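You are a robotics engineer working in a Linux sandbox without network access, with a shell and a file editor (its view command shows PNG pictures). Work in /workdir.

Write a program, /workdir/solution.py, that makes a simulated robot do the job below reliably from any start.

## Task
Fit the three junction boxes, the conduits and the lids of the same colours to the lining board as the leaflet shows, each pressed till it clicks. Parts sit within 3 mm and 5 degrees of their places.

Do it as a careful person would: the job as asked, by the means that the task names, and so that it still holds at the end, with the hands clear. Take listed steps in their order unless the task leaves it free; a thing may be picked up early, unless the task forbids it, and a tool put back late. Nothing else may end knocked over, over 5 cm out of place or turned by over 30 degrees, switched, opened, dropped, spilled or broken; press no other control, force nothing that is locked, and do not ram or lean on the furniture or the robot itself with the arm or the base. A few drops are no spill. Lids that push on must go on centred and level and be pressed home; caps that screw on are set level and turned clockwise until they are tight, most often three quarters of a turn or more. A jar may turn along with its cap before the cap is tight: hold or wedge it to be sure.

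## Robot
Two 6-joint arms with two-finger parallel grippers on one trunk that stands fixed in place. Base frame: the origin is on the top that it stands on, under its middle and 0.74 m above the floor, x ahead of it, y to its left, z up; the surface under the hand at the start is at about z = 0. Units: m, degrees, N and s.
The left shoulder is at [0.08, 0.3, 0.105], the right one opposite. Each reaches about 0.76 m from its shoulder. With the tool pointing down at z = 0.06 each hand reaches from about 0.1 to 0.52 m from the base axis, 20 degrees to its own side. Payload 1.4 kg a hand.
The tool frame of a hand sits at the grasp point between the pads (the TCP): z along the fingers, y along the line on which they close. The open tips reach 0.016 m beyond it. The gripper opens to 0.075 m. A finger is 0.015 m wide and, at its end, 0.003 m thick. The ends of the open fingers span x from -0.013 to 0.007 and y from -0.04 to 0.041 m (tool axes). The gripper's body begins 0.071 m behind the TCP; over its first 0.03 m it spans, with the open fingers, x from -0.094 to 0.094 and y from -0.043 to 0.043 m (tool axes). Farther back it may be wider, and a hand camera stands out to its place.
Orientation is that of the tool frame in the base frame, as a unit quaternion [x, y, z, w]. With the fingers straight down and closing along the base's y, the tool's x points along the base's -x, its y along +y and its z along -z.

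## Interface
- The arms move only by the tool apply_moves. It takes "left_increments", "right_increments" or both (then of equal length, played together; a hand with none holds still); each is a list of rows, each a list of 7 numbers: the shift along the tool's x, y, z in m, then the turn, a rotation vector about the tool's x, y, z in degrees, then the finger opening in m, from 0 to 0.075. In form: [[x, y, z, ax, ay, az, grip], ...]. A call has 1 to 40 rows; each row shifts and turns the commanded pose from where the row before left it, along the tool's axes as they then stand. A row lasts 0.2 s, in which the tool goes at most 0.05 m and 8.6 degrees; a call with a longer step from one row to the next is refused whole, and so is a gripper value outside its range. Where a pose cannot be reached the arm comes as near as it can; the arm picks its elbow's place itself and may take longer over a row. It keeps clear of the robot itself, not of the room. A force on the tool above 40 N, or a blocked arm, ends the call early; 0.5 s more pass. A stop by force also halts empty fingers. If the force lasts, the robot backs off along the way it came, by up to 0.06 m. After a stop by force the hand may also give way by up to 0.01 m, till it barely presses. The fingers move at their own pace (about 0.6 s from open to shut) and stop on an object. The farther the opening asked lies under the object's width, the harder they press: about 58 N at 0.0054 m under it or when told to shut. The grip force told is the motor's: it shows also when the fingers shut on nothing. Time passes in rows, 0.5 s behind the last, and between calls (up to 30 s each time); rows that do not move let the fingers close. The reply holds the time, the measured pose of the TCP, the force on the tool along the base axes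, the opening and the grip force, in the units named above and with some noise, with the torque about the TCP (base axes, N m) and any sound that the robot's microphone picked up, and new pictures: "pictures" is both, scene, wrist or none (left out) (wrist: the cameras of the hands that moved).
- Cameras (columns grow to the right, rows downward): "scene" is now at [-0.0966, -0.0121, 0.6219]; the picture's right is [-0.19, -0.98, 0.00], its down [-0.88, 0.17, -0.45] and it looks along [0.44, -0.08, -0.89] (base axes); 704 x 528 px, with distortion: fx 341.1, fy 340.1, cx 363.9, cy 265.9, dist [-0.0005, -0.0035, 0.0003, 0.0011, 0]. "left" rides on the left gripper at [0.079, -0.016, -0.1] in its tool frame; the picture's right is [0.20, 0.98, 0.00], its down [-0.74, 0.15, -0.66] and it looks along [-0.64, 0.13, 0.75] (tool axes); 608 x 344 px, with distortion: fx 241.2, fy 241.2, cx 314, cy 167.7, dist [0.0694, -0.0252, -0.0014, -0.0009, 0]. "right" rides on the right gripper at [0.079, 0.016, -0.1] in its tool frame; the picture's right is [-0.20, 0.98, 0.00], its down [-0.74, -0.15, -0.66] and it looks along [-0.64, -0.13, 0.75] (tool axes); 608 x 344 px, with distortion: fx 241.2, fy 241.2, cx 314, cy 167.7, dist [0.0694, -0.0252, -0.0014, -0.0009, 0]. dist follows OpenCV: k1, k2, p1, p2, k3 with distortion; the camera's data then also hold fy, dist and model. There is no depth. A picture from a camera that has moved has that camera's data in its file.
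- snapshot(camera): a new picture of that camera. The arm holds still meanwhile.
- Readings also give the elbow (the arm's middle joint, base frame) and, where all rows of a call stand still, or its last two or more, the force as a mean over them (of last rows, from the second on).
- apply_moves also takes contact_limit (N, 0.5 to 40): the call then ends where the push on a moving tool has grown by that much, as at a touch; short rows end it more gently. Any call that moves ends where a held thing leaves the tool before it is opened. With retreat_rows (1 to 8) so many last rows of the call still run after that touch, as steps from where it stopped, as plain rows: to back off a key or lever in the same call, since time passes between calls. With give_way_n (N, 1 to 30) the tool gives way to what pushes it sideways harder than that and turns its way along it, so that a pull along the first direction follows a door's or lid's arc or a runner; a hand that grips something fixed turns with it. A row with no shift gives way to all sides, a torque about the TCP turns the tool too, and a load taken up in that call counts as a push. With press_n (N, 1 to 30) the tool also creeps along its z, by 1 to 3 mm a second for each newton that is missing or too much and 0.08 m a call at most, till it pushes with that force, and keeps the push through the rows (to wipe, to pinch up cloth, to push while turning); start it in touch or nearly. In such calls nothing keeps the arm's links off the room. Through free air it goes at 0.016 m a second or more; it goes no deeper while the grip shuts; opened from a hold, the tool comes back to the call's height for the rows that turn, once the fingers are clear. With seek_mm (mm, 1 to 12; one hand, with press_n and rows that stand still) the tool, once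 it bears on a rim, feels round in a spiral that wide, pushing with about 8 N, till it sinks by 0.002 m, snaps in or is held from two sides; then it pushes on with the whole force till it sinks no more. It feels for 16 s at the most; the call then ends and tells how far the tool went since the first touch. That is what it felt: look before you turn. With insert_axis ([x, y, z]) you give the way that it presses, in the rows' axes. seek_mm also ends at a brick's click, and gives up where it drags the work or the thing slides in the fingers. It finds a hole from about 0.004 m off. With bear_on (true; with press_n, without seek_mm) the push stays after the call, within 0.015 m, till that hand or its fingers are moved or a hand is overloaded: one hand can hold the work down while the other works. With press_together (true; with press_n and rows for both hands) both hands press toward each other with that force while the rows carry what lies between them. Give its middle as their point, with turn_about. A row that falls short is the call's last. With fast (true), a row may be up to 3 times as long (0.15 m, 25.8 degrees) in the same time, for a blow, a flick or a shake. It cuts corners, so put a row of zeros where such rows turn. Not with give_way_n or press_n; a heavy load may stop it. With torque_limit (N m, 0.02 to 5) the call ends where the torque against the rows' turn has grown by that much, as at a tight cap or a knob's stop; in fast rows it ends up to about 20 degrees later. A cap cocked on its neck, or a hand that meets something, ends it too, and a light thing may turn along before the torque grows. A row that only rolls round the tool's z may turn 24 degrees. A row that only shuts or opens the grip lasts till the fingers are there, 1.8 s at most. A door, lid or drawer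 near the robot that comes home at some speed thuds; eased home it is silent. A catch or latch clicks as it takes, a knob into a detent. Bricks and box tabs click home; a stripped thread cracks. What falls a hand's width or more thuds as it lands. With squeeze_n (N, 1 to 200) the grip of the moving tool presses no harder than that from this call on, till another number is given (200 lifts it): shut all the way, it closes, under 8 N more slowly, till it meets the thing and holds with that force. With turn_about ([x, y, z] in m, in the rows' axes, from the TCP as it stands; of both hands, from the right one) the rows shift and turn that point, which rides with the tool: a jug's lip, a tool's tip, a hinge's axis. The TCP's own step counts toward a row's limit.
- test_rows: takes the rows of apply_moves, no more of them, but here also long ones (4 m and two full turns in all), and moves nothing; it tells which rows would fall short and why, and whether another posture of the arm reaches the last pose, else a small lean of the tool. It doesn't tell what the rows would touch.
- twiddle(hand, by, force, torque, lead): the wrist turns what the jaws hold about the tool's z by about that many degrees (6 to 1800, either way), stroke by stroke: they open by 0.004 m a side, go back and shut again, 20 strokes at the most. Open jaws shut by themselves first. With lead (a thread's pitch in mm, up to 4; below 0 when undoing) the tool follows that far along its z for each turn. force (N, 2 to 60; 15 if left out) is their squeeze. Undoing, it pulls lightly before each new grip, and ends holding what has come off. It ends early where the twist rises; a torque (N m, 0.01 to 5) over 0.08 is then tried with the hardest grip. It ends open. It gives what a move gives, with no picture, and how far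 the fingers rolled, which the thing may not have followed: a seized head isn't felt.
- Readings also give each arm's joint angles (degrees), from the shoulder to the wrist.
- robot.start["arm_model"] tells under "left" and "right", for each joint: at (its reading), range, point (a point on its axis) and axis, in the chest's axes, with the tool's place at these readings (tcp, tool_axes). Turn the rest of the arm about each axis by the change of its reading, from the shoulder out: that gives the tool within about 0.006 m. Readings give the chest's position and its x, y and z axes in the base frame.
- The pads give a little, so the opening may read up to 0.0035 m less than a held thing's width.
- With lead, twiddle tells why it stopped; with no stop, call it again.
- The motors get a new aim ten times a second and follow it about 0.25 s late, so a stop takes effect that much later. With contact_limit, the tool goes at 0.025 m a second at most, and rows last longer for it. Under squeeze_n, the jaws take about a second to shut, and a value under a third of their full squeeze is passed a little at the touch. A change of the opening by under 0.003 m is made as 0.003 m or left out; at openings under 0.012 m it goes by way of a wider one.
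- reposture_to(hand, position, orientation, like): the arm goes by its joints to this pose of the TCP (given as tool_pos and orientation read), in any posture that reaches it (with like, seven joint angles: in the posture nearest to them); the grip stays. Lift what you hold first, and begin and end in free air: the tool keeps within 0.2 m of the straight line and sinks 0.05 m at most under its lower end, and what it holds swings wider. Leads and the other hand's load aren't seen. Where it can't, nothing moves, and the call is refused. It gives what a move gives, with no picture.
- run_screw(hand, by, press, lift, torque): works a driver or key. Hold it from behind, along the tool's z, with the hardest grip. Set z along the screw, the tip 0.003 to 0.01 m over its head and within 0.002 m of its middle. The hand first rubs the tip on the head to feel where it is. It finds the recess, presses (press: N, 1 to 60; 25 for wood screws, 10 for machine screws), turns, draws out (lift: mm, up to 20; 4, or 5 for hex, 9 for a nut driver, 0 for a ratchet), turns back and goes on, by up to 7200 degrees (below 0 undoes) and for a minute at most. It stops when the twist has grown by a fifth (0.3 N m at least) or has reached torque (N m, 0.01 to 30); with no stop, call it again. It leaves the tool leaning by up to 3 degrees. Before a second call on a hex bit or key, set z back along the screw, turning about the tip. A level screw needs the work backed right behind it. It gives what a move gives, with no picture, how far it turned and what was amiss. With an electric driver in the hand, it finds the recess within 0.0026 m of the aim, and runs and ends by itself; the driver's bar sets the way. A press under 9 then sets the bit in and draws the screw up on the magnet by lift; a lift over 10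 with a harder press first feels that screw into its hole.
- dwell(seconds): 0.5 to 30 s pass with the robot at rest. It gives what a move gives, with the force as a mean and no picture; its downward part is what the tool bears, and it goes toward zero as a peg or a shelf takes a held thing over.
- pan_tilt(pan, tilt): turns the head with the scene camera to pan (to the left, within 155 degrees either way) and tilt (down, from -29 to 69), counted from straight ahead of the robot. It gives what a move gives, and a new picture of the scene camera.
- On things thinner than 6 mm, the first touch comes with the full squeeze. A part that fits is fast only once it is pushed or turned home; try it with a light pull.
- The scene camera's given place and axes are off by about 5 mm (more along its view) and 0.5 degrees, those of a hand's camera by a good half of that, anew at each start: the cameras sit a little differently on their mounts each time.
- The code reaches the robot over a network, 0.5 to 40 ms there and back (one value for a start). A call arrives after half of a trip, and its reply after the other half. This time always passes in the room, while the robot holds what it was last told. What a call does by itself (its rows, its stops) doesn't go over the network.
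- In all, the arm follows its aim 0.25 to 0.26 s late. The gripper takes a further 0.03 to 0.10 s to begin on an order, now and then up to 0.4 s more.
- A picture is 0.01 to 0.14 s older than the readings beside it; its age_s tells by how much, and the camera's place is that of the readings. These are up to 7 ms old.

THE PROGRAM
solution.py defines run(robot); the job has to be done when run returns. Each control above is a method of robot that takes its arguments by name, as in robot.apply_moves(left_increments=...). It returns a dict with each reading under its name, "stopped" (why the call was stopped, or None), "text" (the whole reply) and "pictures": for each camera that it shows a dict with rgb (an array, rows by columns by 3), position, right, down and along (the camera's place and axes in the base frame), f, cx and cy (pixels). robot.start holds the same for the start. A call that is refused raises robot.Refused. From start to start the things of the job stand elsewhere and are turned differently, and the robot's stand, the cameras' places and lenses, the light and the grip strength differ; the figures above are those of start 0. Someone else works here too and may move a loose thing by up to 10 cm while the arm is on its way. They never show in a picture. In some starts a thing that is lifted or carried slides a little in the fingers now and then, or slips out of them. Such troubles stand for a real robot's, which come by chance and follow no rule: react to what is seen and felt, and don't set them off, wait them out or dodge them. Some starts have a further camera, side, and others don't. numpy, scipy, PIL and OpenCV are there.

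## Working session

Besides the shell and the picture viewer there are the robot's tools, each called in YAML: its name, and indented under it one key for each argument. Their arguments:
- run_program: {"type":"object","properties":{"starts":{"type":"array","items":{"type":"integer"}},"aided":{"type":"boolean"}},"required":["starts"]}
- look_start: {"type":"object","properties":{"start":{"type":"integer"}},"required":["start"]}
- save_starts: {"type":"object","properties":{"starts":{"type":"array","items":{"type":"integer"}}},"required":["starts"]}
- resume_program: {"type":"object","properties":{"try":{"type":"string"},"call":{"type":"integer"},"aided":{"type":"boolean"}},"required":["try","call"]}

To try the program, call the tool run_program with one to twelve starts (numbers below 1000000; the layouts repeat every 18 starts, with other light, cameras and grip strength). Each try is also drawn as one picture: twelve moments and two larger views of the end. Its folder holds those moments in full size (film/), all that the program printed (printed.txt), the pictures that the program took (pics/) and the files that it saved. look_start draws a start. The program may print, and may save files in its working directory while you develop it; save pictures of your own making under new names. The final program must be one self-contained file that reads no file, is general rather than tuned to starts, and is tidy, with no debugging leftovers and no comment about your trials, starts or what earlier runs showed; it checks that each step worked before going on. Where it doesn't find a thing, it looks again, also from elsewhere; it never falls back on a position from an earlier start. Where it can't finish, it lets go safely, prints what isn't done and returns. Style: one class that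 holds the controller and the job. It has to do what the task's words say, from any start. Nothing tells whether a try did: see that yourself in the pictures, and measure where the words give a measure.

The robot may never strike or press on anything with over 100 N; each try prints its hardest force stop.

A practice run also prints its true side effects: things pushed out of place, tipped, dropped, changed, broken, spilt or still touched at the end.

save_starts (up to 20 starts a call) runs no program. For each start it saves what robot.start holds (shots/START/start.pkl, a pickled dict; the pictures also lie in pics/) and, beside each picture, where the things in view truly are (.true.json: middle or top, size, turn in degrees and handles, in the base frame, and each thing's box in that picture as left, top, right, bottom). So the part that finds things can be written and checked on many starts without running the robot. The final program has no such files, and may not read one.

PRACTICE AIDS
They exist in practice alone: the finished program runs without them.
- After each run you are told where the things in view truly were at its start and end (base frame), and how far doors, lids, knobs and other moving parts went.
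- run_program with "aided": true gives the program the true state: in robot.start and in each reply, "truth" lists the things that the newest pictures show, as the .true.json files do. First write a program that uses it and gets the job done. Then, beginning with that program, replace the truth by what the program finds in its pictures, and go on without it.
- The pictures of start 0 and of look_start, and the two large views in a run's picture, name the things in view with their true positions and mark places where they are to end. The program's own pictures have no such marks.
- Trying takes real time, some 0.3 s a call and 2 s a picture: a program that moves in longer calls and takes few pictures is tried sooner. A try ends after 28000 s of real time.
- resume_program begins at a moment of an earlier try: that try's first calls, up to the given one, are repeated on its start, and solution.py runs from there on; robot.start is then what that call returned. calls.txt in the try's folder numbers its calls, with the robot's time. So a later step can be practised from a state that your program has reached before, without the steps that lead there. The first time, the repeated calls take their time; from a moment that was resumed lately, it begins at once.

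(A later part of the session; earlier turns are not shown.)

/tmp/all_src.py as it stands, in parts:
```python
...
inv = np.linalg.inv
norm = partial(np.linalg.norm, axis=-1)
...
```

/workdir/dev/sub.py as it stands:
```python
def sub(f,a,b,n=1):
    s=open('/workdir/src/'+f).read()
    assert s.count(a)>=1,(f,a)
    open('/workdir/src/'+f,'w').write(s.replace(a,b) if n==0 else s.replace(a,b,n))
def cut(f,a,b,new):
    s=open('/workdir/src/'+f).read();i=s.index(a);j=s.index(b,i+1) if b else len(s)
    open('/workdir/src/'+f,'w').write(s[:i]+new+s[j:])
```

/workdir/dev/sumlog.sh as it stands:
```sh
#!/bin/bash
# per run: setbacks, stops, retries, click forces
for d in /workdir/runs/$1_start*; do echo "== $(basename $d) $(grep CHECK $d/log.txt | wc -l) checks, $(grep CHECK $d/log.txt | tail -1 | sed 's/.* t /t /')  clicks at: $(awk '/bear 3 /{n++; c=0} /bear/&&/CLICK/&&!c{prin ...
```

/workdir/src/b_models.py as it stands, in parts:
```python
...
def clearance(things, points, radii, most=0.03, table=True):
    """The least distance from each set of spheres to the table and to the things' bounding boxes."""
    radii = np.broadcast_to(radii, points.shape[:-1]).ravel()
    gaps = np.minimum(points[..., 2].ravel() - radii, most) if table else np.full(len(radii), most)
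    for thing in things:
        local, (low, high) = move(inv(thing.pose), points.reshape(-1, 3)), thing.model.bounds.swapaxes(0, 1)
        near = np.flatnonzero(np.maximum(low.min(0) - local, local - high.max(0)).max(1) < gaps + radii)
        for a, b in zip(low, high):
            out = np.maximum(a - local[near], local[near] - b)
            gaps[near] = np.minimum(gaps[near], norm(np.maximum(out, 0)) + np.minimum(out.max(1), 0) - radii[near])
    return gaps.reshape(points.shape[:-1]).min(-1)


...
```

```bash
cd /workdir && cp -r src /tmp/src_044 && cd dev && export OMP_NUM_THREADS=1 && (cd .. && ./mk r3) && time python3 t20.py '[18,21,30]' 
python3 - <<'E'
from sub import *
cut('b_models.py',"    for thing in things:\n        local, (low, high)","    return gaps.reshape","""    points, shape = np.ascontiguousarray(points.reshape(-1, 3).T), points.shape[:-1]
    for thing in things:
        (low, high), back = thing.model.bounds.swapaxes(0, 1)[..., None], inv(thing.pose)
        local = back[:3, :3] @ points + back[:3, 3:]
        near = np.flatnonzero(np.maximum(low.min(0) - local, local - high.max(0)).max(0) < gaps + radii)
        local, least = local.take(near, 1), np.inf
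        for a, b in zip(low, high):
            out = np.maximum(a - local, local - b)
            least = np.minimum(least, norm(np.maximum(out, 0), axis=0) + np.minimum(out.max(0), 0))
        gaps[near] = np.minimum(gaps[near], least - radii[near])
""")
sub('b_models.py',"return gaps.reshape(points.shape[:-1]).min(-1)","return gaps.reshape(shape).min(-1)")
E
(cd .. && ./mk r3) && time python3 t20.py '[18,21,30]'; cat lib.py | head -20
```

```text
0 y-0.09 70s green box r* 2.1 l9 s-0 r23 l0 s9 r16 | green box r 0.4 l4 s-7 r23 l8 s-2 r7 | short conduit l* 2.1 l4 s-8 r7 l9 s-3 r9 x2 | short conduit r 0.1 l9 s2 r9 l8 s-2 r10 x-3
3 y-0.00 21s blue box r* 1.9 l7 s5 r23 l8 s-3 r23 | blue box r 0.4 l6 s7 r18 l7 s-5 r7 | green box r* 1.9 l6 s6 r23 l8 s-3 r23 | green box r 0.4 l6 s7 r18 l8 s-3 r7 | short conduit l 5.3 l11 s-8 r3 l22 s-6 r5 x2
12 y0.10 18s green box r* 2.0 l7 s-5 r23 l4 s8 r23 | green box r 0.3 l16 s-5 r23 l13 s-10 r8
0 y-0.09 21s green box r* 2.1 l9 s-0 r23 l0 s9 r16 | green box r 0.4 l4 s-7 r23 l8 s-2 r7 | short conduit l* 2.1 l4 s-8 r7 l9 s-3 r9 x2 | short conduit r 0.1 l9 s2 r9 l8 s-2 r10 x-3
3 y-0.00 6s blue box r* 1.9 l7 s5 r23 l8 s-3 r23 | blue box r 0.4 l6 s7 r18 l7 s-5 r7 | green box r* 1.9 l6 s6 r23 l8 s-3 r23 | green box r 0.4 l6 s7 r18 l8 s-3 r7 | short conduit l 5.3 l11 s-8 r3 l22 s-6 r5 x2
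12 y0.10 5s green box r* 2.0 l7 s-5 r23 l4 s8 r23 | green box r 0.3 l16 s-5 r23 l13 s-10 r8
import glob,pickle,sys,time,os
_src=''.join(open(f).read() for f in sorted(glob.glob('/workdir/src/[a-y]_*.py')))
open('/tmp/all_src.py','w').write(_src)
exec(compile(_src,'/tmp/all_src.py','exec'))
from mont import mont
np.set_printoptions(precision=4,suppress=True,linewidth=170)
def survey(s): return pickle.load(open(glob.glob(f'/workdir/runs/01[01]_start{s}/shots.pkl')[0],'rb'))
def draw(rgb,p,scene,scale=2,im=None,col=(255,0,255)):
    if im is None: im=cv2.resize(rgb,None,fx=scale,fy=scale,interpolation=cv2.INTER_CUBIC)
    e=visible_edges(p,scene,most=9000)
    if e is not None:
        for u in e.pixels:
            x,y=np.round((u+0.5)*scale-0.5).astype(int);im[y:y+2,x:x+2]=col
    return im
def xyz(T): return np.r_[T[:3,3]*1000,Rotation.from_matrix(T[:3,:3]).as_euler('xyz',degrees=True)].round(1)
import json
def truth(s):
    out={}
    for f in glob.glob(f'/workdir/shots/{s%18}/pics/*.true.json'):
        for t in json.load(open(f))['things']: out[(t['name'],tuple(t['centre']))]=t
real	1m50.468s
user	1m48.614s
sys	0m1.787s

real	0m33.474s
user	0m30.749s
sys	0m2.707s
```

```bash
cd /workdir && ./mk r3
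```

```text
(no output)
```

run_program:
  starts: [207,210,40,212,213,214,215,216,217,218,219,220]
  aided: true

```text
start 207: the program ran to its end; ended at 789 s after 353 calls; force stops 0; side effects: none; picture: runs/045_start207/film.png
truly, at the start (base frame, m): junction box middle [0.325, -0.225, 0.027], turned 159.0 degrees; box lid middle [0.426, -0.39, 0.014], turned -41.0 degrees; junction box middle [0.531, -0.231, 0.027], turned -9.0 degrees; box lid middle [0.268, -0.33, 0.014], turned 59.0 degrees; junction box middle [0.175, -0.241, 0.027], turned -172.0 degrees; long conduit middle [0.301, 0.535, 0.01], turned -175.0 degrees; medium conduit middle [0.479, 0.289, 0.01], turned 178.0 degrees; short conduit middle [0.239, 0.331, 0.01], turned -104.0 degrees; leaflet middle [0.559, 0.047, 0.133], turned -91.0 degrees; insulating tape middle [0.71, 0.55, 0.01], turned -90.0 degrees
truly, at the end (base frame, m): junction box middle [0.255, 0.18, 0.056], turned -90.0 degrees; box lid middle [0.255, 0.18, 0.09], turned 0.0 degrees; junction box middle [0.255, -0.08, 0.056], turned -90.0 degrees; box lid middle [0.255, -0.08, 0.09], turned 90.0 degrees; junction box middle [0.395, -0.08, 0.056], turned -90.0 degrees; box lid middle [0.395, -0.08, 0.09], turned -180.0 degrees; long conduit middle [0.395, 0.084, 0.064], turned 90.0 degrees; medium conduit middle [0.255, 0.05, 0.064], turned 90.0 degrees; short conduit middle [0.325, -0.08, 0.064], turned 90.0 degrees
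All parts are fitted.

start 210: the program ran to its end; ended at 773 s after 355 calls; force stops 0; side effects: none; picture: runs/045_start210/film.png
truly, at the start (base frame, m): junction box middle [0.065, -0.126, 0.027], turned -156.0 degrees; box lid middle [0.209, -0.259, 0.014], turned -17.0 degrees; junction box middle [0.416, -0.226, 0.027], turned 111.0 degrees; box lid middle [0.446, -0.342, 0.014], turned 1.0 degrees; junction box middle [0.323, -0.194, 0.027], turned 171.0 degrees; box lid middle [0.535, -0.216, 0.014], turned -135.0 degrees; long conduit middle [0.311, 0.58, 0.01], turned 11.0 degrees; medium conduit middle [0.357, 0.341, 0.01], turned 0.0 degrees; short conduit middle [0.36, 0.384, 0.022], turned -90.0 degrees; leaflet middle [0.566, 0.061, 0.133], turned -88.0 degrees
truly, at the end (base frame, m): junction box middle [0.255, 0.23, 0.056], turned -90.0 degrees; box lid middle [0.255, 0.23, 0.09], turned 91.0 degrees; junction box middle [0.255, -0.03, 0.056], turned -90.0 degrees; box lid middle [0.255, -0.03, 0.09], turned 90.0 degrees; junction box middle [0.395, -0.03, 0.056], turned -89.0 degrees; box lid middle [0.395, -0.03, 0.09], turned -90.0 degrees; long conduit middle [0.395, 0.134, 0.064], turned -90.0 degrees; medium conduit middle [0.255, 0.1, 0.064], turned -90.0 degrees; short conduit middle [0.325, -0.03, 0.064], turned -90.0 degrees
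SETBACK #66 blue box it is not where it was seen
All parts are fitted.

start 40: the program ran to its end; ended at 940 s after 432 calls; force stops 0; side effects: none; picture: runs/045_start40/film.png
truly, at the start (base frame, m): junction box middle [0.126, -0.618, 0.027], turned -34.0 degrees; box lid middle [0.274, -0.551, 0.014], turned -173.0 degrees; junction box middle [0.394, -0.513, 0.027], turned 66.0 degrees; box lid middle [0.136, -0.499, 0.014], turned 63.0 degrees; junction box middle [0.514, -0.696, 0.027], turned -65.0 degrees; box lid middle [0.585, -0.59, 0.014], turned -117.0 degrees; long conduit middle [0.288, 0.267, 0.01], turned 22.0 degrees; medium conduit middle [0.237, 0.064, 0.016], turned 31.0 degrees; short conduit middle [0.476, -0.134, 0.01], turned -176.0 degrees; insulating tape middle [0.71, 0.3, 0.01], turned -90.0 degrees
truly, at the end (base frame, m): junction box middle [0.255, -0.07, 0.056], turned -90.0 degrees; box lid middle [0.255, -0.07, 0.09], turned -89.0 degrees; junction box middle [0.255, -0.33, 0.056], turned -90.0 degrees; box lid middle [0.255, -0.33, 0.09], turned 180.0 degrees; junction box middle [0.395, -0.33, 0.056], turned -90.0 degrees; box lid middle [0.395, -0.33, 0.09], turned -90.0 degrees; long conduit middle [0.395, -0.166, 0.064], turned -90.0 degrees; medium conduit middle [0.255, -0.2, 0.064], turned 90.0 degrees; short conduit middle [0.325, -0.33, 0.064], turned 90.0 degrees
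SETBACK #91 blue box it is not where it was seen
SETBACK #362 green lid a pose is out of reach
All parts are fitted.

start 212: the program ran to its end; ended at 1090 s after 493 calls; force stops 0; side effects: none; picture: runs/045_start212/film.png
truly, at the start (base frame, m): junction box middle [0.345, -0.18, 0.027], turned -152.0 degrees; box lid middle [0.566, -0.281, 0.014], turned 176.0 degrees; junction box middle [0.519, -0.186, 0.027], turned 46.0 degrees; box lid middle [0.158, 0.039, 0.014], turned -60.0 degrees; junction box middle [0.386, -0.352, 0.027], turned -152.0 degrees; box lid middle [0.044, -0.138, 0.014], turned 2.0 degrees; long conduit middle [0.346, 0.589, 0.01], turned -140.0 degrees; medium conduit middle [0.36, 0.444, 0.022], turned 0.0 degrees; short conduit middle [0.27, 0.36, 0.016], turned 90.0 degrees; leaflet middle [0.553, 0.148, 0.133], turned -84.0 degrees
truly, at the end (base frame, m): junction box middle [0.255, 0.23, 0.056], turned -90.0 degrees; box lid middle [0.255, 0.23, 0.09], turned 1.0 degrees; junction box middle [0.255, -0.03, 0.056], turned -90.0 degrees; box lid middle [0.255, -0.03, 0.09], turned -90.0 degrees; junction box middle [0.395, -0.03, 0.056], turned -90.0 degrees; box lid middle [0.395, -0.03, 0.09], turned 90.0 degrees; long conduit middle [0.395, 0.134, 0.064], turned 90.0 degrees; medium conduit middle [0.255, 0.1, 0.064], turned -90.0 degrees; short conduit middle [0.325, -0.03, 0.064], turned -90.0 degrees
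SETBACK #24 orange box it is not where it was seen
SETBACK #201 short conduit it sits badly in the hand
SETBACK #249 short conduit it sits badly in the hand
All parts are fitted.

start 213: the program ran to its end; ended at 851 s after 419 calls; force stops 0; side effects: none; picture: runs/045_start213/film.png
truly, at the start (base frame, m): junction box middle [0.145, -0.56, 0.027], turned -129.0 degrees; box lid middle [0.468, -0.681, 0.014], turned 160.0 degrees; junction box middle [0.401, -0.592, 0.027], turned 15.0 degrees; box lid middle [0.162, -0.658, 0.014], turned -168.0 degrees; junction box middle [0.372, -0.446, 0.027], turned 134.0 degrees; box lid middle [0.272, -0.54, 0.014], turned 67.0 degrees; long conduit middle [0.431, 0.26, 0.01], turned -30.0 degrees; medium conduit middle [0.36, 0.144, 0.022], turned 0.0 degrees; short conduit middle [0.292, 0.068, 0.01], turned 4.0 degrees; insulating tape middle [0.71, 0.3, 0.01], turned -90.0 degrees
truly, at the end (base frame, m): junction box middle [0.255, -0.07, 0.056], turned -89.0 degrees; box lid middle [0.468, -0.681, 0.014], turned 160.0 degrees; junction box middle [-0.061, -0.143, 0.027], turned 32.0 degrees; box lid middle [0.162, -0.658, 0.014], turned -168.0 degrees; junction box middle [0.372, -0.446, 0.027], turned 134.0 degrees; box lid middle [0.272, -0.54, 0.014], turned 67.0 degrees; long conduit middle [0.431, 0.26, 0.01], turned -30.0 degrees; medium conduit middle [0.36, 0.144, 0.022], turned 0.0 degrees; short conduit middle [0.292, 0.068, 0.01], turned 4.0 degrees
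SETBACK #87 blue box the arm was stopped
SETBACK #139 blue box it is not to be seen
SETBACK #185 blue box it is not to be seen
SETBACK #231 blue box it is not to be seen
SETBACK #277 blue box it is not to be seen
SETBACK #323 blue box it is not to be seen
SETBACK #369 blue box it is not to be seen
SETBACK #415 blue box it is not to be seen
Not done: blue box, green box, short conduit, medium conduit, long conduit, orange lid, blue lid, green lid

start 214: the program ran to its end; ended at 739 s after 340 calls; force stops 0; side effects: none; picture: runs/045_start214/film.png
truly, at the start (base frame, m): junction box middle [0.478, -0.208, 0.027], turned 27.0 degrees; box lid middle [0.232, -0.336, 0.014], turned 0.0 degrees; junction box middle [0.599, -0.234, 0.027], turned -42.0 degrees; box lid middle [0.289, -0.23, 0.014], turned 150.0 degrees; junction box middle [0.163, -0.093, 0.027], turned -47.0 degrees; box lid middle [0.335, -0.337, 0.014], turned -12.0 degrees; long conduit middle [0.4, 0.542, 0.01], turned -51.0 degrees; medium conduit middle [0.283, 0.271, 0.012], turned -173.0 degrees; short conduit middle [0.46, 0.306, 0.01], turned 21.0 degrees; leaflet middle [0.627, 0.084, 0.133], turned -92.0 degrees; insulating tape middle [0.71, 0.55, 0.01], turned -90.0 degrees
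truly, at the end (base frame, m): junction box middle [0.255, 0.18, 0.056], turned -90.0 degrees; box lid middle [0.255, 0.18, 0.09], turned -180.0 degrees; junction box middle [0.255, -0.08, 0.056], turned -90.0 degrees; box lid middle [0.255, -0.08, 0.09], turned -179.0 degrees; junction box middle [0.395, -0.08, 0.056], turned -90.0 degrees; box lid middle [0.395, -0.08, 0.09], turned 1.0 degrees; long conduit middle [0.395, 0.084, 0.064], turned -90.0 degrees; medium conduit middle [0.255, 0.05, 0.064], turned 90.0 degrees; short conduit middle [0.325, -0.08, 0.064], turned 90.0 degrees
All parts are fitted.

start 215: the program ran to its end; ended at 902 s after 406 calls; force stops 0; side effects: none; picture: runs/045_start215/film.png
truly, at the start (base frame, m): junction box middle [0.491, -0.351, 0.027], turned 65.0 degrees; box lid middle [0.641, -0.359, 0.014], turned -42.0 degrees; junction box middle [0.131, -0.463, 0.027], turned -120.0 degrees; junction box middle [0.205, -0.37, 0.027], turned -164.0 degrees; box lid middle [0.276, -0.602, 0.014], turned -70.0 degrees; long conduit middle [0.343, 0.364, 0.01], turned 179.0 degrees; medium conduit middle [0.331, 0.306, 0.022], turned 180.0 degrees; short conduit middle [0.266, 0.129, 0.01], turned -101.0 degrees; insulating tape middle [0.71, 0.4, 0.01], turned -90.0 degrees; leaflet middle [0.63, -0.021, 0.133], turned -84.0 degrees
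truly, at the end (base frame, m): junction box middle [0.255, 0.03, 0.056], turned -90.0 degrees; box lid middle [0.255, 0.03, 0.09], turned 1.0 degrees; junction box middle [0.255, -0.23, 0.056], turned -90.0 degrees; box lid middle [0.255, -0.23, 0.09], turned -89.0 degrees; junction box middle [0.395, -0.23, 0.056], turned -90.0 degrees; box lid middle [0.395, -0.23, 0.09], turned 0.0 degrees; long conduit middle [0.395, -0.066, 0.064], turned 90.0 degrees; medium conduit middle [0.255, -0.1, 0.064], turned 90.0 degrees; short conduit middle [0.325, -0.23, 0.064], turned 88.0 degrees
All parts are fitted.

start 216: the program ran to its end; ended at 957 s after 445 calls; force stops 0; side effects: none; picture: runs/045_start216/film.png
truly, at the start (base frame, m): junction box middle [0.555, -0.403, 0.027], turned 74.0 degrees; box lid middle [0.406, -0.584, 0.014], turned 58.0 degrees; junction box middle [0.344, -0.439, 0.027], turned 38.0 degrees; box lid middle [0.203, -0.387, 0.014], turned 101.0 degrees; junction box middle [0.462, -0.375, 0.027], turned 82.0 degrees; box lid middle [0.087, -0.473, 0.014], turned -53.0 degrees; long conduit middle [0.277, 0.281, 0.019], turned 180.0 degrees; medium conduit middle [0.297, 0.361, 0.01], turned 178.0 degrees; short conduit middle [0.418, 0.158, 0.01], turned -179.0 degrees; insulating tape middle [0.71, 0.4, 0.01], turned -90.0 degrees; leaflet middle [0.572, -0.085, 0.133], turned -96.0 degrees
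truly, at the end (base frame, m): junction box middle [0.255, 0.03, 0.056], turned -90.0 degrees; box lid middle [0.255, 0.03, 0.09], turned 180.0 degrees; junction box middle [0.255, -0.23, 0.056], turned -90.0 degrees; box lid middle [0.255, -0.23, 0.09], turned -180.0 degrees; junction box middle [0.395, -0.23, 0.056], turned -90.0 degrees; box lid middle [0.395, -0.23, 0.09], turned 90.0 degrees; long conduit middle [0.395, -0.066, 0.064], turned 90.0 degrees; medium conduit middle [0.255, -0.1, 0.064], turned 90.0 degrees; short conduit middle [0.325, -0.23, 0.064], turned 90.0 degrees
SETBACK #296 long conduit the arm was stopped
All parts are fitted.

start 217: the program ran to its end; ended at 705 s after 338 calls; force stops 0; side effects: none; picture: runs/045_start217/film.png
truly, at the start (base frame, m): junction box middle [0.284, -0.375, 0.027], turned -162.0 degrees; box lid middle [0.15, -0.426, 0.014], turned -17.0 degrees; junction box middle [0.549, -0.406, 0.027], turned -130.0 degrees; box lid middle [0.198, -0.556, 0.014], turned -36.0 degrees; junction box middle [0.41, -0.445, 0.027], turned 3.0 degrees; box lid middle [0.312, -0.6, 0.014], turned -82.0 degrees; long conduit middle [0.36, 0.306, 0.022], turned 0.0 degrees; medium conduit middle [0.36, 0.244, 0.022], turned 0.0 degrees; short conduit middle [0.433, 0.145, 0.012], turned 144.0 degrees; insulating tape middle [0.71, 0.4, 0.01], turned -90.0 degrees; leaflet middle [0.614, -0.051, 0.133], turned -99.0 degrees
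truly, at the end (base frame, m): junction box middle [0.255, 0.03, 0.056], turned -90.0 degrees; box lid middle [0.255, 0.03, 0.09], turned 90.0 degrees; junction box middle [0.255, -0.23, 0.056], turned -90.0 degrees; box lid middle [0.255, -0.23, 0.09], turned 0.0 degrees; junction box middle [0.395, -0.23, 0.056], turned -90.0 degrees; box lid middle [0.395, -0.23, 0.09], turned 0.0 degrees; long conduit middle [0.395, -0.066, 0.064], turned -90.0 degrees; medium conduit middle [0.255, -0.1, 0.064], turned -90.0 degrees; short conduit middle [0.325, -0.23, 0.064], turned 94.0 degrees
SETBACK #56 blue box it is not where it was seen
All parts are fitted.

start 218: the program ran to its end; ended at 706 s after 328 calls; force stops 0; side effects: none; picture: runs/045_start218/film.png
truly, at the start (base frame, m): junction box middle [0.245, -0.337, 0.027], turned -177.0 degrees; box lid middle [0.304, -0.449, 0.014], turned -119.0 degrees; junction box middle [0.387, -0.268, 0.027], turned -167.0 degrees; box lid middle [0.146, -0.188, 0.014], turned -180.0 degrees; junction box middle [0.299, -0.256, 0.027], turned -87.0 degrees; box lid middle [0.55, -0.429, 0.014], turned 36.0 degrees; long conduit middle [0.365, 0.466, 0.01], turned -20.0 degrees; medium conduit middle [0.36, 0.344, 0.022], turned 0.0 degrees; short conduit middle [0.461, 0.264, 0.01], turned 168.0 degrees; leaflet middle [0.582, -0.079, 0.133], turned -97.0 degrees; insulating tape middle [0.71, 0.5, 0.01], turned -90.0 degrees
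truly, at the end (base frame, m): junction box middle [0.255, 0.13, 0.056], turned -90.0 degrees; box lid middle [0.255, 0.13, 0.09], turned 0.0 degrees; junction box middle [0.255, -0.13, 0.056], turned -90.0 degrees; box lid middle [0.255, -0.13, 0.09], turned 180.0 degrees; junction box middle [0.395, -0.13, 0.056], turned -90.0 degrees; box lid middle [0.395, -0.13, 0.09], turned 90.0 degrees; long conduit middle [0.395, 0.034, 0.064], turned -90.0 degrees; medium conduit middle [0.255, 0.0, 0.064], turned -90.0 degrees; short conduit middle [0.325, -0.13, 0.064], turned 90.0 degrees
SETBACK #26 orange box it is not where it was seen
All parts are fitted.

start 219: the program ran to its end; ended at 863 s after 390 calls; force stops 0; side effects: none; picture: runs/045_start219/film.png
truly, at the start (base frame, m): junction box middle [0.515, -0.262, 0.027], turned -37.0 degrees; box lid middle [0.459, -0.507, 0.014], turned 155.0 degrees; junction box middle [0.362, -0.378, 0.027], turned 21.0 degrees; box lid middle [0.311, -0.495, 0.014], turned -63.0 degrees; junction box middle [0.242, -0.308, 0.027], turned 49.0 degrees; box lid middle [0.193, -0.48, 0.014], turned 73.0 degrees; long conduit middle [0.351, 0.499, 0.01], turned -4.0 degrees; medium conduit middle [0.36, 0.344, 0.022], turned 0.0 degrees; short conduit middle [0.302, 0.218, 0.012], turned -86.0 degrees; leaflet middle [0.569, 0.088, 0.133], turned -75.0 degrees; insulating tape middle [0.71, 0.5, 0.01], turned -90.0 degrees
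truly, at the end (base frame, m): junction box middle [0.255, 0.13, 0.056], turned -90.0 degrees; box lid middle [0.255, 0.13, 0.09], turned -90.0 degrees; junction box middle [0.255, -0.13, 0.056], turned -89.0 degrees; box lid middle [0.255, -0.13, 0.09], turned 1.0 degrees; junction box middle [0.395, -0.13, 0.056], turned -89.0 degrees; box lid middle [0.395, -0.13, 0.09], turned -180.0 degrees; long conduit middle [0.395, 0.034, 0.064], turned -90.0 degrees; medium conduit middle [0.255, 0.0, 0.064], turned -90.0 degrees; short conduit middle [0.325, -0.13, 0.064], turned 90.0 degrees
SETBACK #84 blue box it is not where it was seen
All parts are fitted.

start 220: the program ran to its end; ended at 983 s after 448 calls; force stops 0; side effects: none; picture: runs/045_start220/film.png
truly, at the start (base frame, m): junction box middle [0.126, -0.618, 0.027], turned -34.0 degrees; box lid middle [0.274, -0.551, 0.014], turned -173.0 degrees; junction box middle [0.394, -0.513, 0.027], turned 66.0 degrees; box lid middle [0.136, -0.499, 0.014], turned 63.0 degrees; junction box middle [0.514, -0.696, 0.027], turned -65.0 degrees; box lid middle [0.585, -0.59, 0.014], turned -117.0 degrees; long conduit middle [0.288, 0.267, 0.01], turned 22.0 degrees; medium conduit middle [0.237, 0.064, 0.016], turned 31.0 degrees; short conduit middle [0.476, -0.134, 0.01], turned -176.0 degrees; insulating tape middle [0.71, 0.3, 0.01], turned -90.0 degrees
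truly, at the end (base frame, m): junction box middle [0.255, -0.07, 0.056], turned -90.0 degrees; box lid middle [0.255, -0.07, 0.09], turned -90.0 degrees; junction box middle [0.255, -0.33, 0.056], turned -90.0 degrees; box lid middle [0.255, -0.33, 0.09], turned -180.0 degrees; junction box middle [0.395, -0.33, 0.056], turned -90.0 degrees; box lid middle [0.395, -0.33, 0.09], turned -90.0 degrees; long conduit middle [0.395, -0.166, 0.064], turned -90.0 degrees; medium conduit middle [0.255, -0.2, 0.064], turned 90.0 degrees; short conduit middle [0.325, -0.33, 0.064], turned 90.0 degrees
SETBACK #311 orange lid it is not where it was seen
All parts are fitted.
```

```bash
cd /workdir && dev/sumlog.sh 045 6; cd runs/045_start213; grep -v "settle\|sight board" log.txt | sed 's/  */ /g' | cut -c1-200 | sed -n 25,80p
```

```text
== 045_start207 9 checks, t 774.8 real 1204  clicks at: 25 20 20 4 20 16 12 16 16 
== 045_start210 9 checks, t 760.8 real 1176  clicks at: 20 20 20 4 8 4 12 12 12 
55:SETBACK #66 blue box it is not where it was seen
== 045_start212 9 checks, t 1076.5 real 1528  clicks at: 20 20 20 4 8 12 12 12 16 
19:SETBACK #24 orange box it is not where it was seen
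182:SETBACK #201 short conduit it sits badly in the hand
227:SETBACK #249 short conduit it sits badly in the hand
== 045_start213 1 checks, t 116.9 real 200  clicks at: 20 
73: #87 apply_moves {} STOP stopped in row 9 (right hand): the held thing left the tool
74:SETBACK #87 blue box the arm was stopped
88:SETBACK #139 blue box it is not to be seen
98:SETBACK #185 blue box it is not to be seen
108:SETBACK #231 blue box it is not to be seen
118:SETBACK #277 blue box it is not to be seen
== 045_start214 9 checks, t 726.6 real 1138  clicks at: 20 25 25 4 4 4 3 (2 tries) 12 16 
== 045_start215 9 checks, t 890.6 real 1348  clicks at: 25 20 20 4 12 3 12 12 12 
== 045_start216 9 checks, t 945.4 real 1400  clicks at: 20 25 25 8 4 4 12 12 12 
259: #296 apply_moves {} STOP stopped in row 4 (left hand): the held thing left the tool
260:SETBACK #296 long conduit the arm was stopped
== 045_start217 9 checks, t 694.0 real 1075  clicks at: 25 20 25 4 4 4 12 12 12 
51:SETBACK #56 blue box it is not where it was seen
== 045_start218 9 checks, t 693.9 real 1098  clicks at: 25 25 20 4 4 8 12 12 16 
21:SETBACK #26 orange box it is not where it was seen
== 045_start219 9 checks, t 851.2 real 1340  clicks at: 20 20 20 4 8 4 16 12 12 
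73:SETBACK #84 blue box it is not where it was seen
== 045_start220 9 checks, t 972.1 real 1397  clicks at: 20 16 20 8 12 3 16 12 12 
274:SETBACK #311 orange lid it is not where it was seen
== 045_start40 9 checks, t 929.4 real 1370  clicks at: 25 16 20 4 4 3 12 12 12 
72:SETBACK #91 blue box it is not where it was seen
345:SETBACK #362 green lid a pose is out of reach
 #44 bear 12 True [ 2. -1.5 1.3 -0.5 -0.1 0.1] F [-0.8, 1.9, 12.5]
 #45 bear 16 True [ 1.2 -1.5 0.9 -0.3 -0.4 0.2] F [-0.4, -1.1, 15.4]
 #46 apply_moves {} {'heard': 'snap'}
 #46 bear 20 True CLICK [ 1.6 -1.7 -0.6 -0.5 -0.4 0.2] F [0.3, 3.0, 18.3]
 #50 fingers 0.0657 0.0661 0.1
 #51 glide True err [0.8 0.9 2.4] 0.25 F [-2.1, -2.3, -2.5]
 pic11 #52 sight orange box True fit 0.93 0.72 0.77 0.72 366 moved [ 0.1 -0. 1.1 0.2 0.2 0.5] cam [ 0. -0.1 0. -0. -0. -0. ]
 CHECK orange box t 116.9 real 200
 plan blue box right stage [140. 100. 12. 0. 0. 180.] cost 4.4 q [-40. 35. 78. 53. -8. -35.] -> [ 79. 29. 87. 61. -13. -82.] 2.3s
 vantage [ 0. 0. -22. 21. -0. -0.]
 pic12 #54 sight blue box True fit 0.92 0.76 0.66 0.83 422 moved [-3. 0.6 0. -0. 0. -1.7] cam [ 0.1 -2. 1. 0.1 -0.1 -0.2]
 plan blue box right stage [140. 0. 12. 0. 0. 180.] cost 3.0 q [-43. 39. 72. 61. 15. 54.] -> [ 72. 4. 120. 40. 8. 14.] 1.7s
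 pic13 #56 sight blue box True fit 0.83 403 moved [ 0.2 0.7 0. -0. -0. -0.2] cam [ 0.1 -0. 1. 0.2 -0. -0. ]
 pic14 #60 sight blue box True fit 0.81 402 moved [ 0.3 -0.8 0. -0. 0. 0.2] cam [-0.2 -0.3 -0.1 0. -0. 0. ]
 #61 glide True err [-1.1 -0.1 -3.2] 0.13 F [-2.9, 2.6, -0.5]
 #62 reach True err [-0.5 0.9 -1.9] F [-2.7, 1.5, -1.6]
 #63 fingers 0 0.0552 55.6
 #64 glide True err [ 0.4 -0.4 -3. ] 0.00 F [-1.5, 0.0, -2.3]
 pic15 load True fit 0.80 9 in tool [-0.7 -0.1 1.4 -0. 2. -0. ]
 #70 glide True err [ 0.2 -1.6 2.6] 0.23 F [-0.1, 2.8, 6.9]
 #74 fingers 0.074 0.0739 0.1
 #75 glide True err [2. 0.4 2. ] 0.72 F [-0.2, -1.3, -2.1]
 pic16 #76 sight blue box True fit 0.89 432 moved [-0.4 1. -0. 0. -0. 0. ] cam [ 0.1 0.3 -0.2 -0.2 0. 0. ]
 plan blue box right final cost 2.7 q [ 82. 9. 115. 55. 2. 95.] -> [ -9. -4. 123. 61. 2. 5.] 0.1s
 vantage [ 10. -4. -18. 23. -20. -10.]
 pic17 #78 sight blue box True fit 0.90 0.83 0.70 0.78 434 moved [-0.8 -0.4 -0. 0. -0. 0.5] cam [ 0.1 0.5 -0.3 0.1 -0. -0. ]
 plan blue box right final cost 1.2 q [ 82. 9. 115. 55. 3. 96.] -> [ -9. -4. 123. 61. 2. 5.] 0.1s
 pic18 #80 sight blue box True fit 0.97 428 moved [-0.7 0.4 -0. -0. -0. -0.1] cam [-0.3 1. 0.3 0.1 0. 0. ]
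 pic19 #83 sight blue box True fit 0.94 421 moved [ 0.1 -0.4 0. -0. -0. -0. ] cam [ 0.1 -0.1 0.1 0. 0. 0. ]
 #84 glide True err [-0.6 0.6 -0.6] 0.21 F [0.0, -1.2, 1.4]
 #84 reach True err [-0.6 0.6 -0.6] F [0.0, -1.2, 1.4]
 #85 fingers 0 0.055 55.9
 #86 glide True err [-0.1 -0.4 -1.1] 0.12 F [0.7, 0.2, -2.4]
 #87 apply_moves {} STOP stopped in row 9 (right hand): the held thing left the tool; the commanded pose is now the measured one {}
SETBACK #87 blue box the arm was stopped
 #88 fingers 0.005 0.0061 0.0
 pic22 #100 sight rack True fit 0.68 760 moved [ 2.3 -0.4 0. -0. 0. 0.3] cam [-0. 0. 0. -0. 0. -0.]
 pic21 #100 sight green box True fit 0.62 0.66 0.72 0.59 214 moved [ -1.2 1.1 -0. 0. 0. 175.5] cam [ 0.2 0. -0.1 -0. -0. 0. ]
 pic21 #100 sight orange lid True fit 0.95 130 moved [-1.1 -1. 0. -0. -0. -0.3] cam [-0. -0.3 0. -0. 0. 0. ]
 pic21 #100 sight blue lid True fit 0.95 126 moved [-0.3 0.4 -0. -0. 0. 2.1] cam [-0. 0. -0. 0. 0. -0.]
 pic21 #100 sight green lid True fit 0.81 129 moved [-0.5 -1.4 0. 0. -0. 1.2] cam [-0. -0.1 0. -0. 0. 0. ]
 pic26 fingers fit 0.86 122 [ 0.3 -0.8 -1.6 -0.1 -0. 0.1]
SETBACK #139 blue box it is not to be seen
 #140 fingers 0.0111 0.011 0.0
 pic39 #152 sight rack True fit 0.63 764 moved [ 2. -0. 0. -0. -0. 0.1] cam [-0. -0. 0. -0. 0. -0.]
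 pic38 #152 sight green box True fit 0.48 0.67 0.70 0.54 220 moved [ -0.4 -0.1 -0. 0. 0. 176. ] cam [-0. -0.1 -0.1 -0. 0. 0. ]
 pic38 #152 sight orange lid True fit 0.93 130 moved [-0.8 -1. 0. -0. -0. -0.3] cam [-0. -0.2 0. -0. 0. 0. ]
 pic38 #152 sight blue lid True fit 0.94 127 moved [-0.1 0.5 -0. -0. 0. 1.9] cam [-0. 0. -0. 0. 0. -0.]
 pic38 #152 sight green lid True fit 0.84 129 moved [-0.6 -1.1 0. 0. -0. 1.5] cam [ 0. -0.1 0. -0. -0. -0. ]
SETBACK #185 blue box it is not to be seen
 #186 fingers 0.016 0.016 0.0
 pic53 #198 sight rack True fit 0.59 764 moved [ 2.5 -0.2 0. 0. -0. 0.1] cam [-0.1 -0.1 0.1 -0. 0. -0. ]
 pic52 #198 sight green box True fit 0.61 0.79 0.84 0.64 214 moved [ -1.2 0.5 -0. 0. 0. 175.7] cam [-0.1 -0.1 -0.1 -0. 0. -0. ]
 pic52 #198 sight orange lid True fit 0.92 129 moved [-0.6 0.4 -0. -0. -0. -0.5] cam [-0. 0. -0. 0. -0. -0.]
 pic52 #198 sight blue lid True fit 0.96 127 moved [-0.2 -0.1 -0. -0. 0. 1.3] cam [ 0. -0. -0. -0. -0. 0.]
 pic52 #198 sight green lid True fit 0.82 129 moved [-0.6 -1.1 0. 0. -0. 2. ] cam [-0. -0.1 0. -0. 0. -0. ]
```

View /workdir/runs/045_start213/film.png

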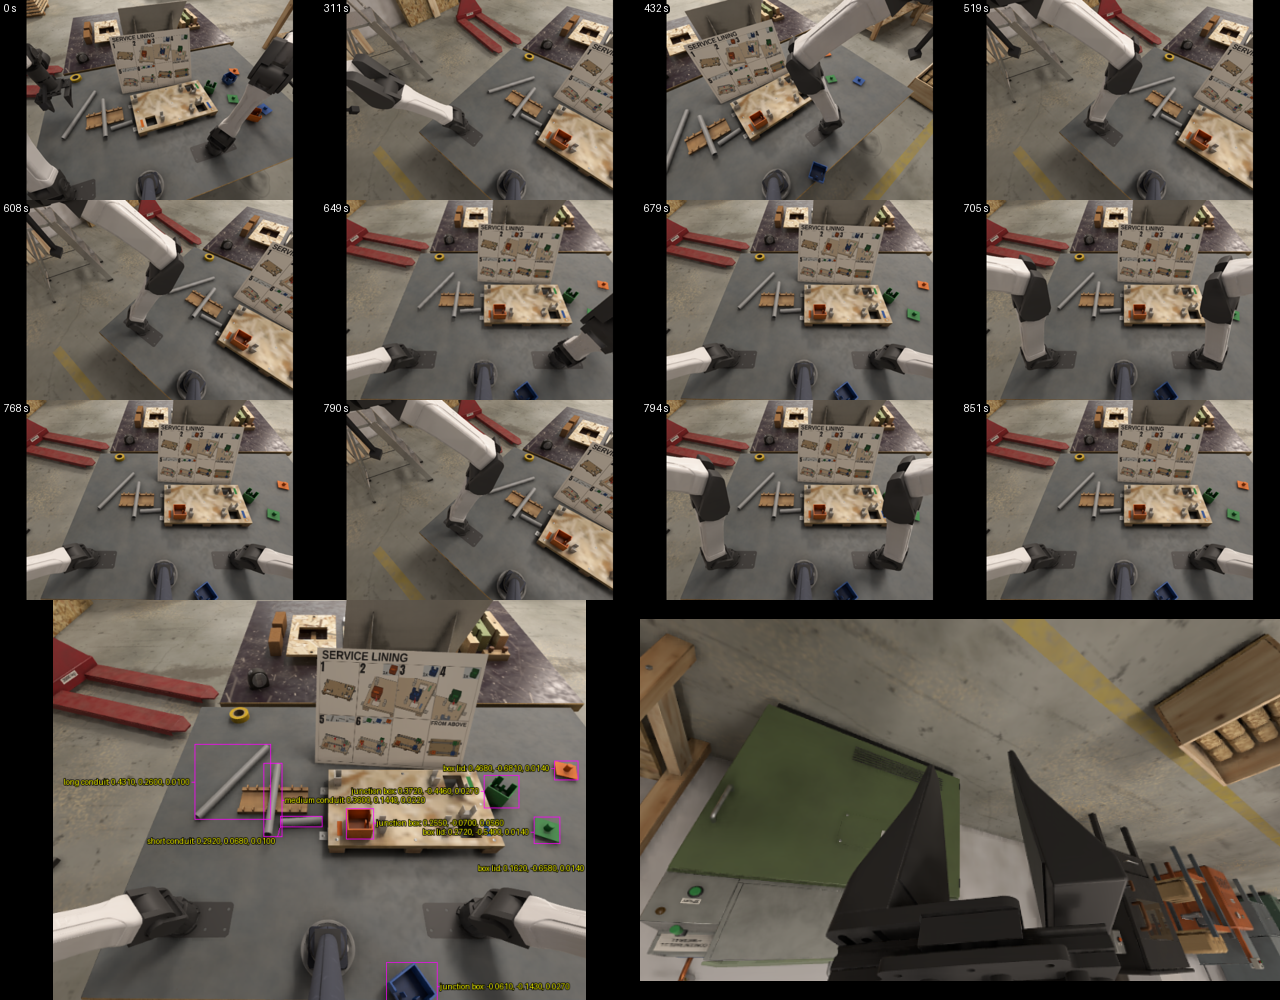

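```bash
cd /workdir/runs && for d in 0[2-4]*; do if [ -f $d/log.txt ]; then n=$(grep -c CHECK $d/log.txt); s=$(grep -A1 "left the tool" $d/log.txt | grep SETBACK | sed 's/SETBACK //' | cut -c1-30 | tr '\n' ';'); [ -n "$s" ] && echo "$d $n $s"; fi; done; ls -d 0[2-4]* | wc -l; grep -n "left the tool" 035*/calls.txt | head
```

```text
030_start53 2 #153 green box the arm was sto;
045_start213 1 #87 blue box the arm was stopp;
045_start216 9 #296 long conduit the arm was ;
102
```

```bash
cd /workdir/runs && sed -n 80,92p 045_start213/calls.txt | cut -c1-250; ls 045_start213/pics | head -30; grep -v "settle\|sight board" 045_start40/log.txt | sed 's/  */ /g' | cut -c1-200 | grep -B12 -A6 "green lid a pose"; grep -v "settle\|sight board" 045_start212/log.txt | sed 's/  */ /g' | cut -c1-200 | grep -B14 -A6 "sits badly"
```

```text
80 176.9 s snapshot
81 180.3 s apply_moves
82 183.2 s apply_moves
83 183.2 s snapshot
84 185.4 s apply_moves
85 186.8 s apply_moves
86 188.3 s apply_moves
87 191.1 s apply_moves
88 192.5 s apply_moves
89 195.7 s apply_moves
90 202.2 s apply_moves
91 204.5 s apply_moves
92 206.0 s pan_tilt
000_left.json
000_left.png
000_right.json
000_right.png
000_scene.json
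000_scene.png
010_scene.json
010_scene.png
012_scene.json
012_scene.png
013_scene.json
013_scene.png
015_scene.json
015_scene.png
016_scene.json
016_scene.png
018_scene.json
018_scene.png
022_right.json
022_right.png
024_right.json
024_right.png
027_right.json
027_right.png
029_right.json
029_right.png
032_right.json
032_right.png
037_right.json
037_right.png
 #351 bear 8 True [ 0.3 0.5 1.5 0.4 -0. -0.1] F [1.4, 0.8, 8.1]
 #352 apply_moves {} {'heard': 'snap'}
 #352 bear 12 True CLICK [ 0.5 0.7 0.6 0.3 0.2 -0.1] F [1.0, -0.2, 11.7]
 #356 fingers 0.0323 0.0325 0.1
 #357 glide True err [ 1. -0.5 0. ] 0.31 F [-1.6, 1.3, -1.7]
 pic80 #358 sight blue lid True fit 0.78 169 moved [ 0.5 0.3 0.3 -0.5 0.8 -0.8] cam [-0. -0.1 -0. -0. 0. 0. ]
 CHECK blue lid t 788.6 real 1200
 plan green lid right stage [160. 100. 5. 0. 0. 0.] cost 4.0 q [-25. 51. 66. 22. -10. -4.] -> [ 72. 9. 130. -1. 2. 6.] 0.6s
 vantage [ -4. -11. 1. 10. 3. -77.]
 pic81 #360 sight green lid True fit 0.79 145 moved [ 2.4 0.8 -0. 0. -0. -4.2] cam [ 1. 0.6 -0.3 -0. 0.1 0. ]
 plan green lid right stage [160. 100. 5. 0. 0. 90.] cost 2.5 q [-27. 58. 48. 41. -1. 5.] -> [ 69. 13. 119. 16. 13. 21.] 0.6s
 pic82 #362 sight green lid True fit 0.88 139 moved [ 1.8 -6.7 0. 0. 0. -0.2] cam [-1.3 -1.5 -1.9 0.1 -0. -0. ]
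SETBACK #362 green lid a pose is out of reach
 #363 fingers 0.038 0.0381 0.1
 pic85 #375 sight rack True fit 0.81 745 moved [ 2.5 -2.6 0. 0. -0. -0.4] cam [-0. -0.1 0. -0. 0. -0. ]
 pic84 #375 sight green lid True fit 0.82 129 moved [-0.2 0.3 -0. 0. 0. -0.5] cam [-0.1 0. 0. -0. 0. -0. ]
 plan green lid right stage [160. 100. 5. 0. 0. 0.] cost 4.3 q [-24. 52. 62. 26. -17. -10.] -> [ 72. 9. 129. -1. 2. 6.] 0.5s
 vantage [ -4. -14. 5. 8. 3. -77.]
 pic86 #378 sight green lid True fit 0.80 164 moved [ 3.7 -0. -0. 0. -0. 3.9] cam [ 1.2 0.8 -0.4 -0. 0.1 0. ]
 pic42 #188 sight short conduit True fit 0.71 65 moved [-3. -3.6 0.4 -0. -0.9 2.7] cam [ 0.8 -0. 0.5 -0. 0.1 0.1]
 plan short conduit left final cost -1.4 q [ 14. -6. 134. 43. -1. -17.] -> [-47. 29. 81. 58. -1. 46.] 2.3s
 pic43 #190 sight short conduit True fit 0.58 116 moved [ 0. 1.4 0.9 -0. -0. 1.7] cam [ 0.3 -3. -1.7 0.1 -0. 0. ]
 pic44 #192 sight short conduit True fit 0.60 117 moved [ 0. -0.5 0.5 0. -0.2 -0.2] cam [ 0.2 -0.3 0.3 0. 0. 0. ]
 #193 glide True err [-0.3 -0.2 -0.4] 0.39 F [-0.8, -0.3, 1.6]
 #193 reach True err [-0.3 -0.2 -0.4] F [-0.8, -0.3, 1.6]
 #194 fingers 0 0.0186 58.2
 #195 glide True err [0.1 0.3 0.6] 0.25 F [0.0, -0.2, -3.0]
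 pic45 load True fit 0.75 25 in tool [ 6.2 0.2 -4.7 0. -5.3 0. ]
 pic45 #197 sight blue box True fit 0.83 146 moved [ 0.1 -0.1 0. 0.1 -0. -0.1] cam [-0. 0. -0. 0. 0. 0.]
 pic45 #197 sight green box True fit 0.66 85 moved [ 0.2 0.4 0.1 -0.2 0.1 -0.1] cam [-0.1 -0. -0. 0. -0. 0. ]
 pic46 load True fit 0.78 17 in tool [-1.2 0. -0.2 0. 0.2 -0. ]
 pic46 #201 sight blue box True fit 0.76 146 moved [0.1 0. 0.1 0. 0.1 0. ] cam [ 0.1 -0.2 0. -0. -0. 0. ]
 pic46 #201 sight green box True fit 0.62 68 moved [ 0.1 0.1 0. -0. 0. -0. ] cam [-0. -0. 0. 0. -0. 0.]
SETBACK #201 short conduit it sits badly in the hand
 #202 glide True err [-1.1 0.9 -0.4] 0.26 F [-2.2, 0.6, -1.0]
 pic47 load True fit 0.73 25 in tool [-3.1 -0. 0.8 -0. 0.9 0. ]
 #207 glide True err [ 0.3 -0.2 8.6] 0.13 F [-0.5, -0.9, 12.3]
 #211 fingers 0.0303 0.0307 0.0
 #212 glide True err [1.9 0.6 2.6] 0.25 F [3.9, 1.0, 0.0]
 pic48 #213 sight short conduit True fit 0.59 117 moved [ 2.9 1.2 0. -0. 0. 1.3] cam [-0. -0.4 -0. 0. -0. -0. ]
--
 #234 fingers 0 0.0186 58.2
 #235 glide True err [ 0.7 -0.1 1.6] 0.33 F [-1.9, -0.2, -2.0]
 pic55 load True fit 0.65 17 in tool [ 1.4 0.2 -1. -0. -0.5 -0. ]
 pic55 #237 sight blue box True fit 0.79 159 moved [-0. -0. -0. 0. -0.1 -0.1] cam [-0.1 0.1 -0. 0. 0. -0. ]
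 pic55 #237 sight green box True fit 0.78 94 moved [ 0.1 0. 0.1 -0. 0. 0. ] cam [-0. 0. 0. 0. -0. 0.]
 pic56 load True fit 0.76 25 in tool [ 4.3 0.1 -1.9 -0. -2.3 -0. ]
 pic56 #241 sight blue box True fit 0.81 158 moved [0.2 0. 0.1 0. 0. 0. ] cam [ 0. -0.1 -0. -0. -0. 0. ]
 pic56 #241 sight green box True fit 0.71 83 moved [ 0.1 0.1 0.1 0. 0. -0. ] cam [-0. -0. -0. 0. -0. 0.]
 pic57 load True fit 0.79 25 in tool [ 3.8 0.2 -1.5 -0. -3.1 -0. ]
 pic57 #245 sight blue box True fit 0.79 156 moved [-0.2 -0. -0. 0. -0.1 0. ] cam [ 0. 0. 0. 0. -0. -0.]
 pic57 #245 sight green box True fit 0.73 89 moved [ 0. -0.2 0. 0.1 -0. 0.1] cam [ 0. 0. -0. -0. 0. -0.]
 pic58 load True fit 0.74 25 in tool [ 3.9 0.1 -1.5 -0. -2.8 -0. ]
 pic58 #249 sight blue box True fit 0.87 148 moved [ 0.2 0.1 0.1 -0. 0.1 0.1] cam [ 0. -0.2 -0. -0. -0. 0. ]
 pic58 #249 sight green box True fit 0.58 88 moved [ 0.1 0.2 0. -0.1 0. -0. ] cam [-0. -0. -0. 0. -0. 0.]
SETBACK #249 short conduit it sits badly in the hand
 #250 glide True err [-0.5 -1.3 2.2] 0.20 F [-5.6, 5.2, -3.6]
 pic59 load True fit 0.76 17 in tool [ 1.3 0. 0.4 0. -0.2 0. ]
 #255 glide True err [-0. 0.5 6. ] 0.23 F [0.6, -3.0, 3.1]
 #259 fingers 0.0308 0.0305 0.0
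 #260 glide True err [ 0.4 -0. 0.3] 0.08 F [-0.1, -0.2, -1.4]
 pic60 #261 sight short conduit True fit 0.74 117 moved [ 2.4 0.6 0. -0. 0. 0. ] cam [ 0. -0.8 0.3 0. 0. 0. ]
```

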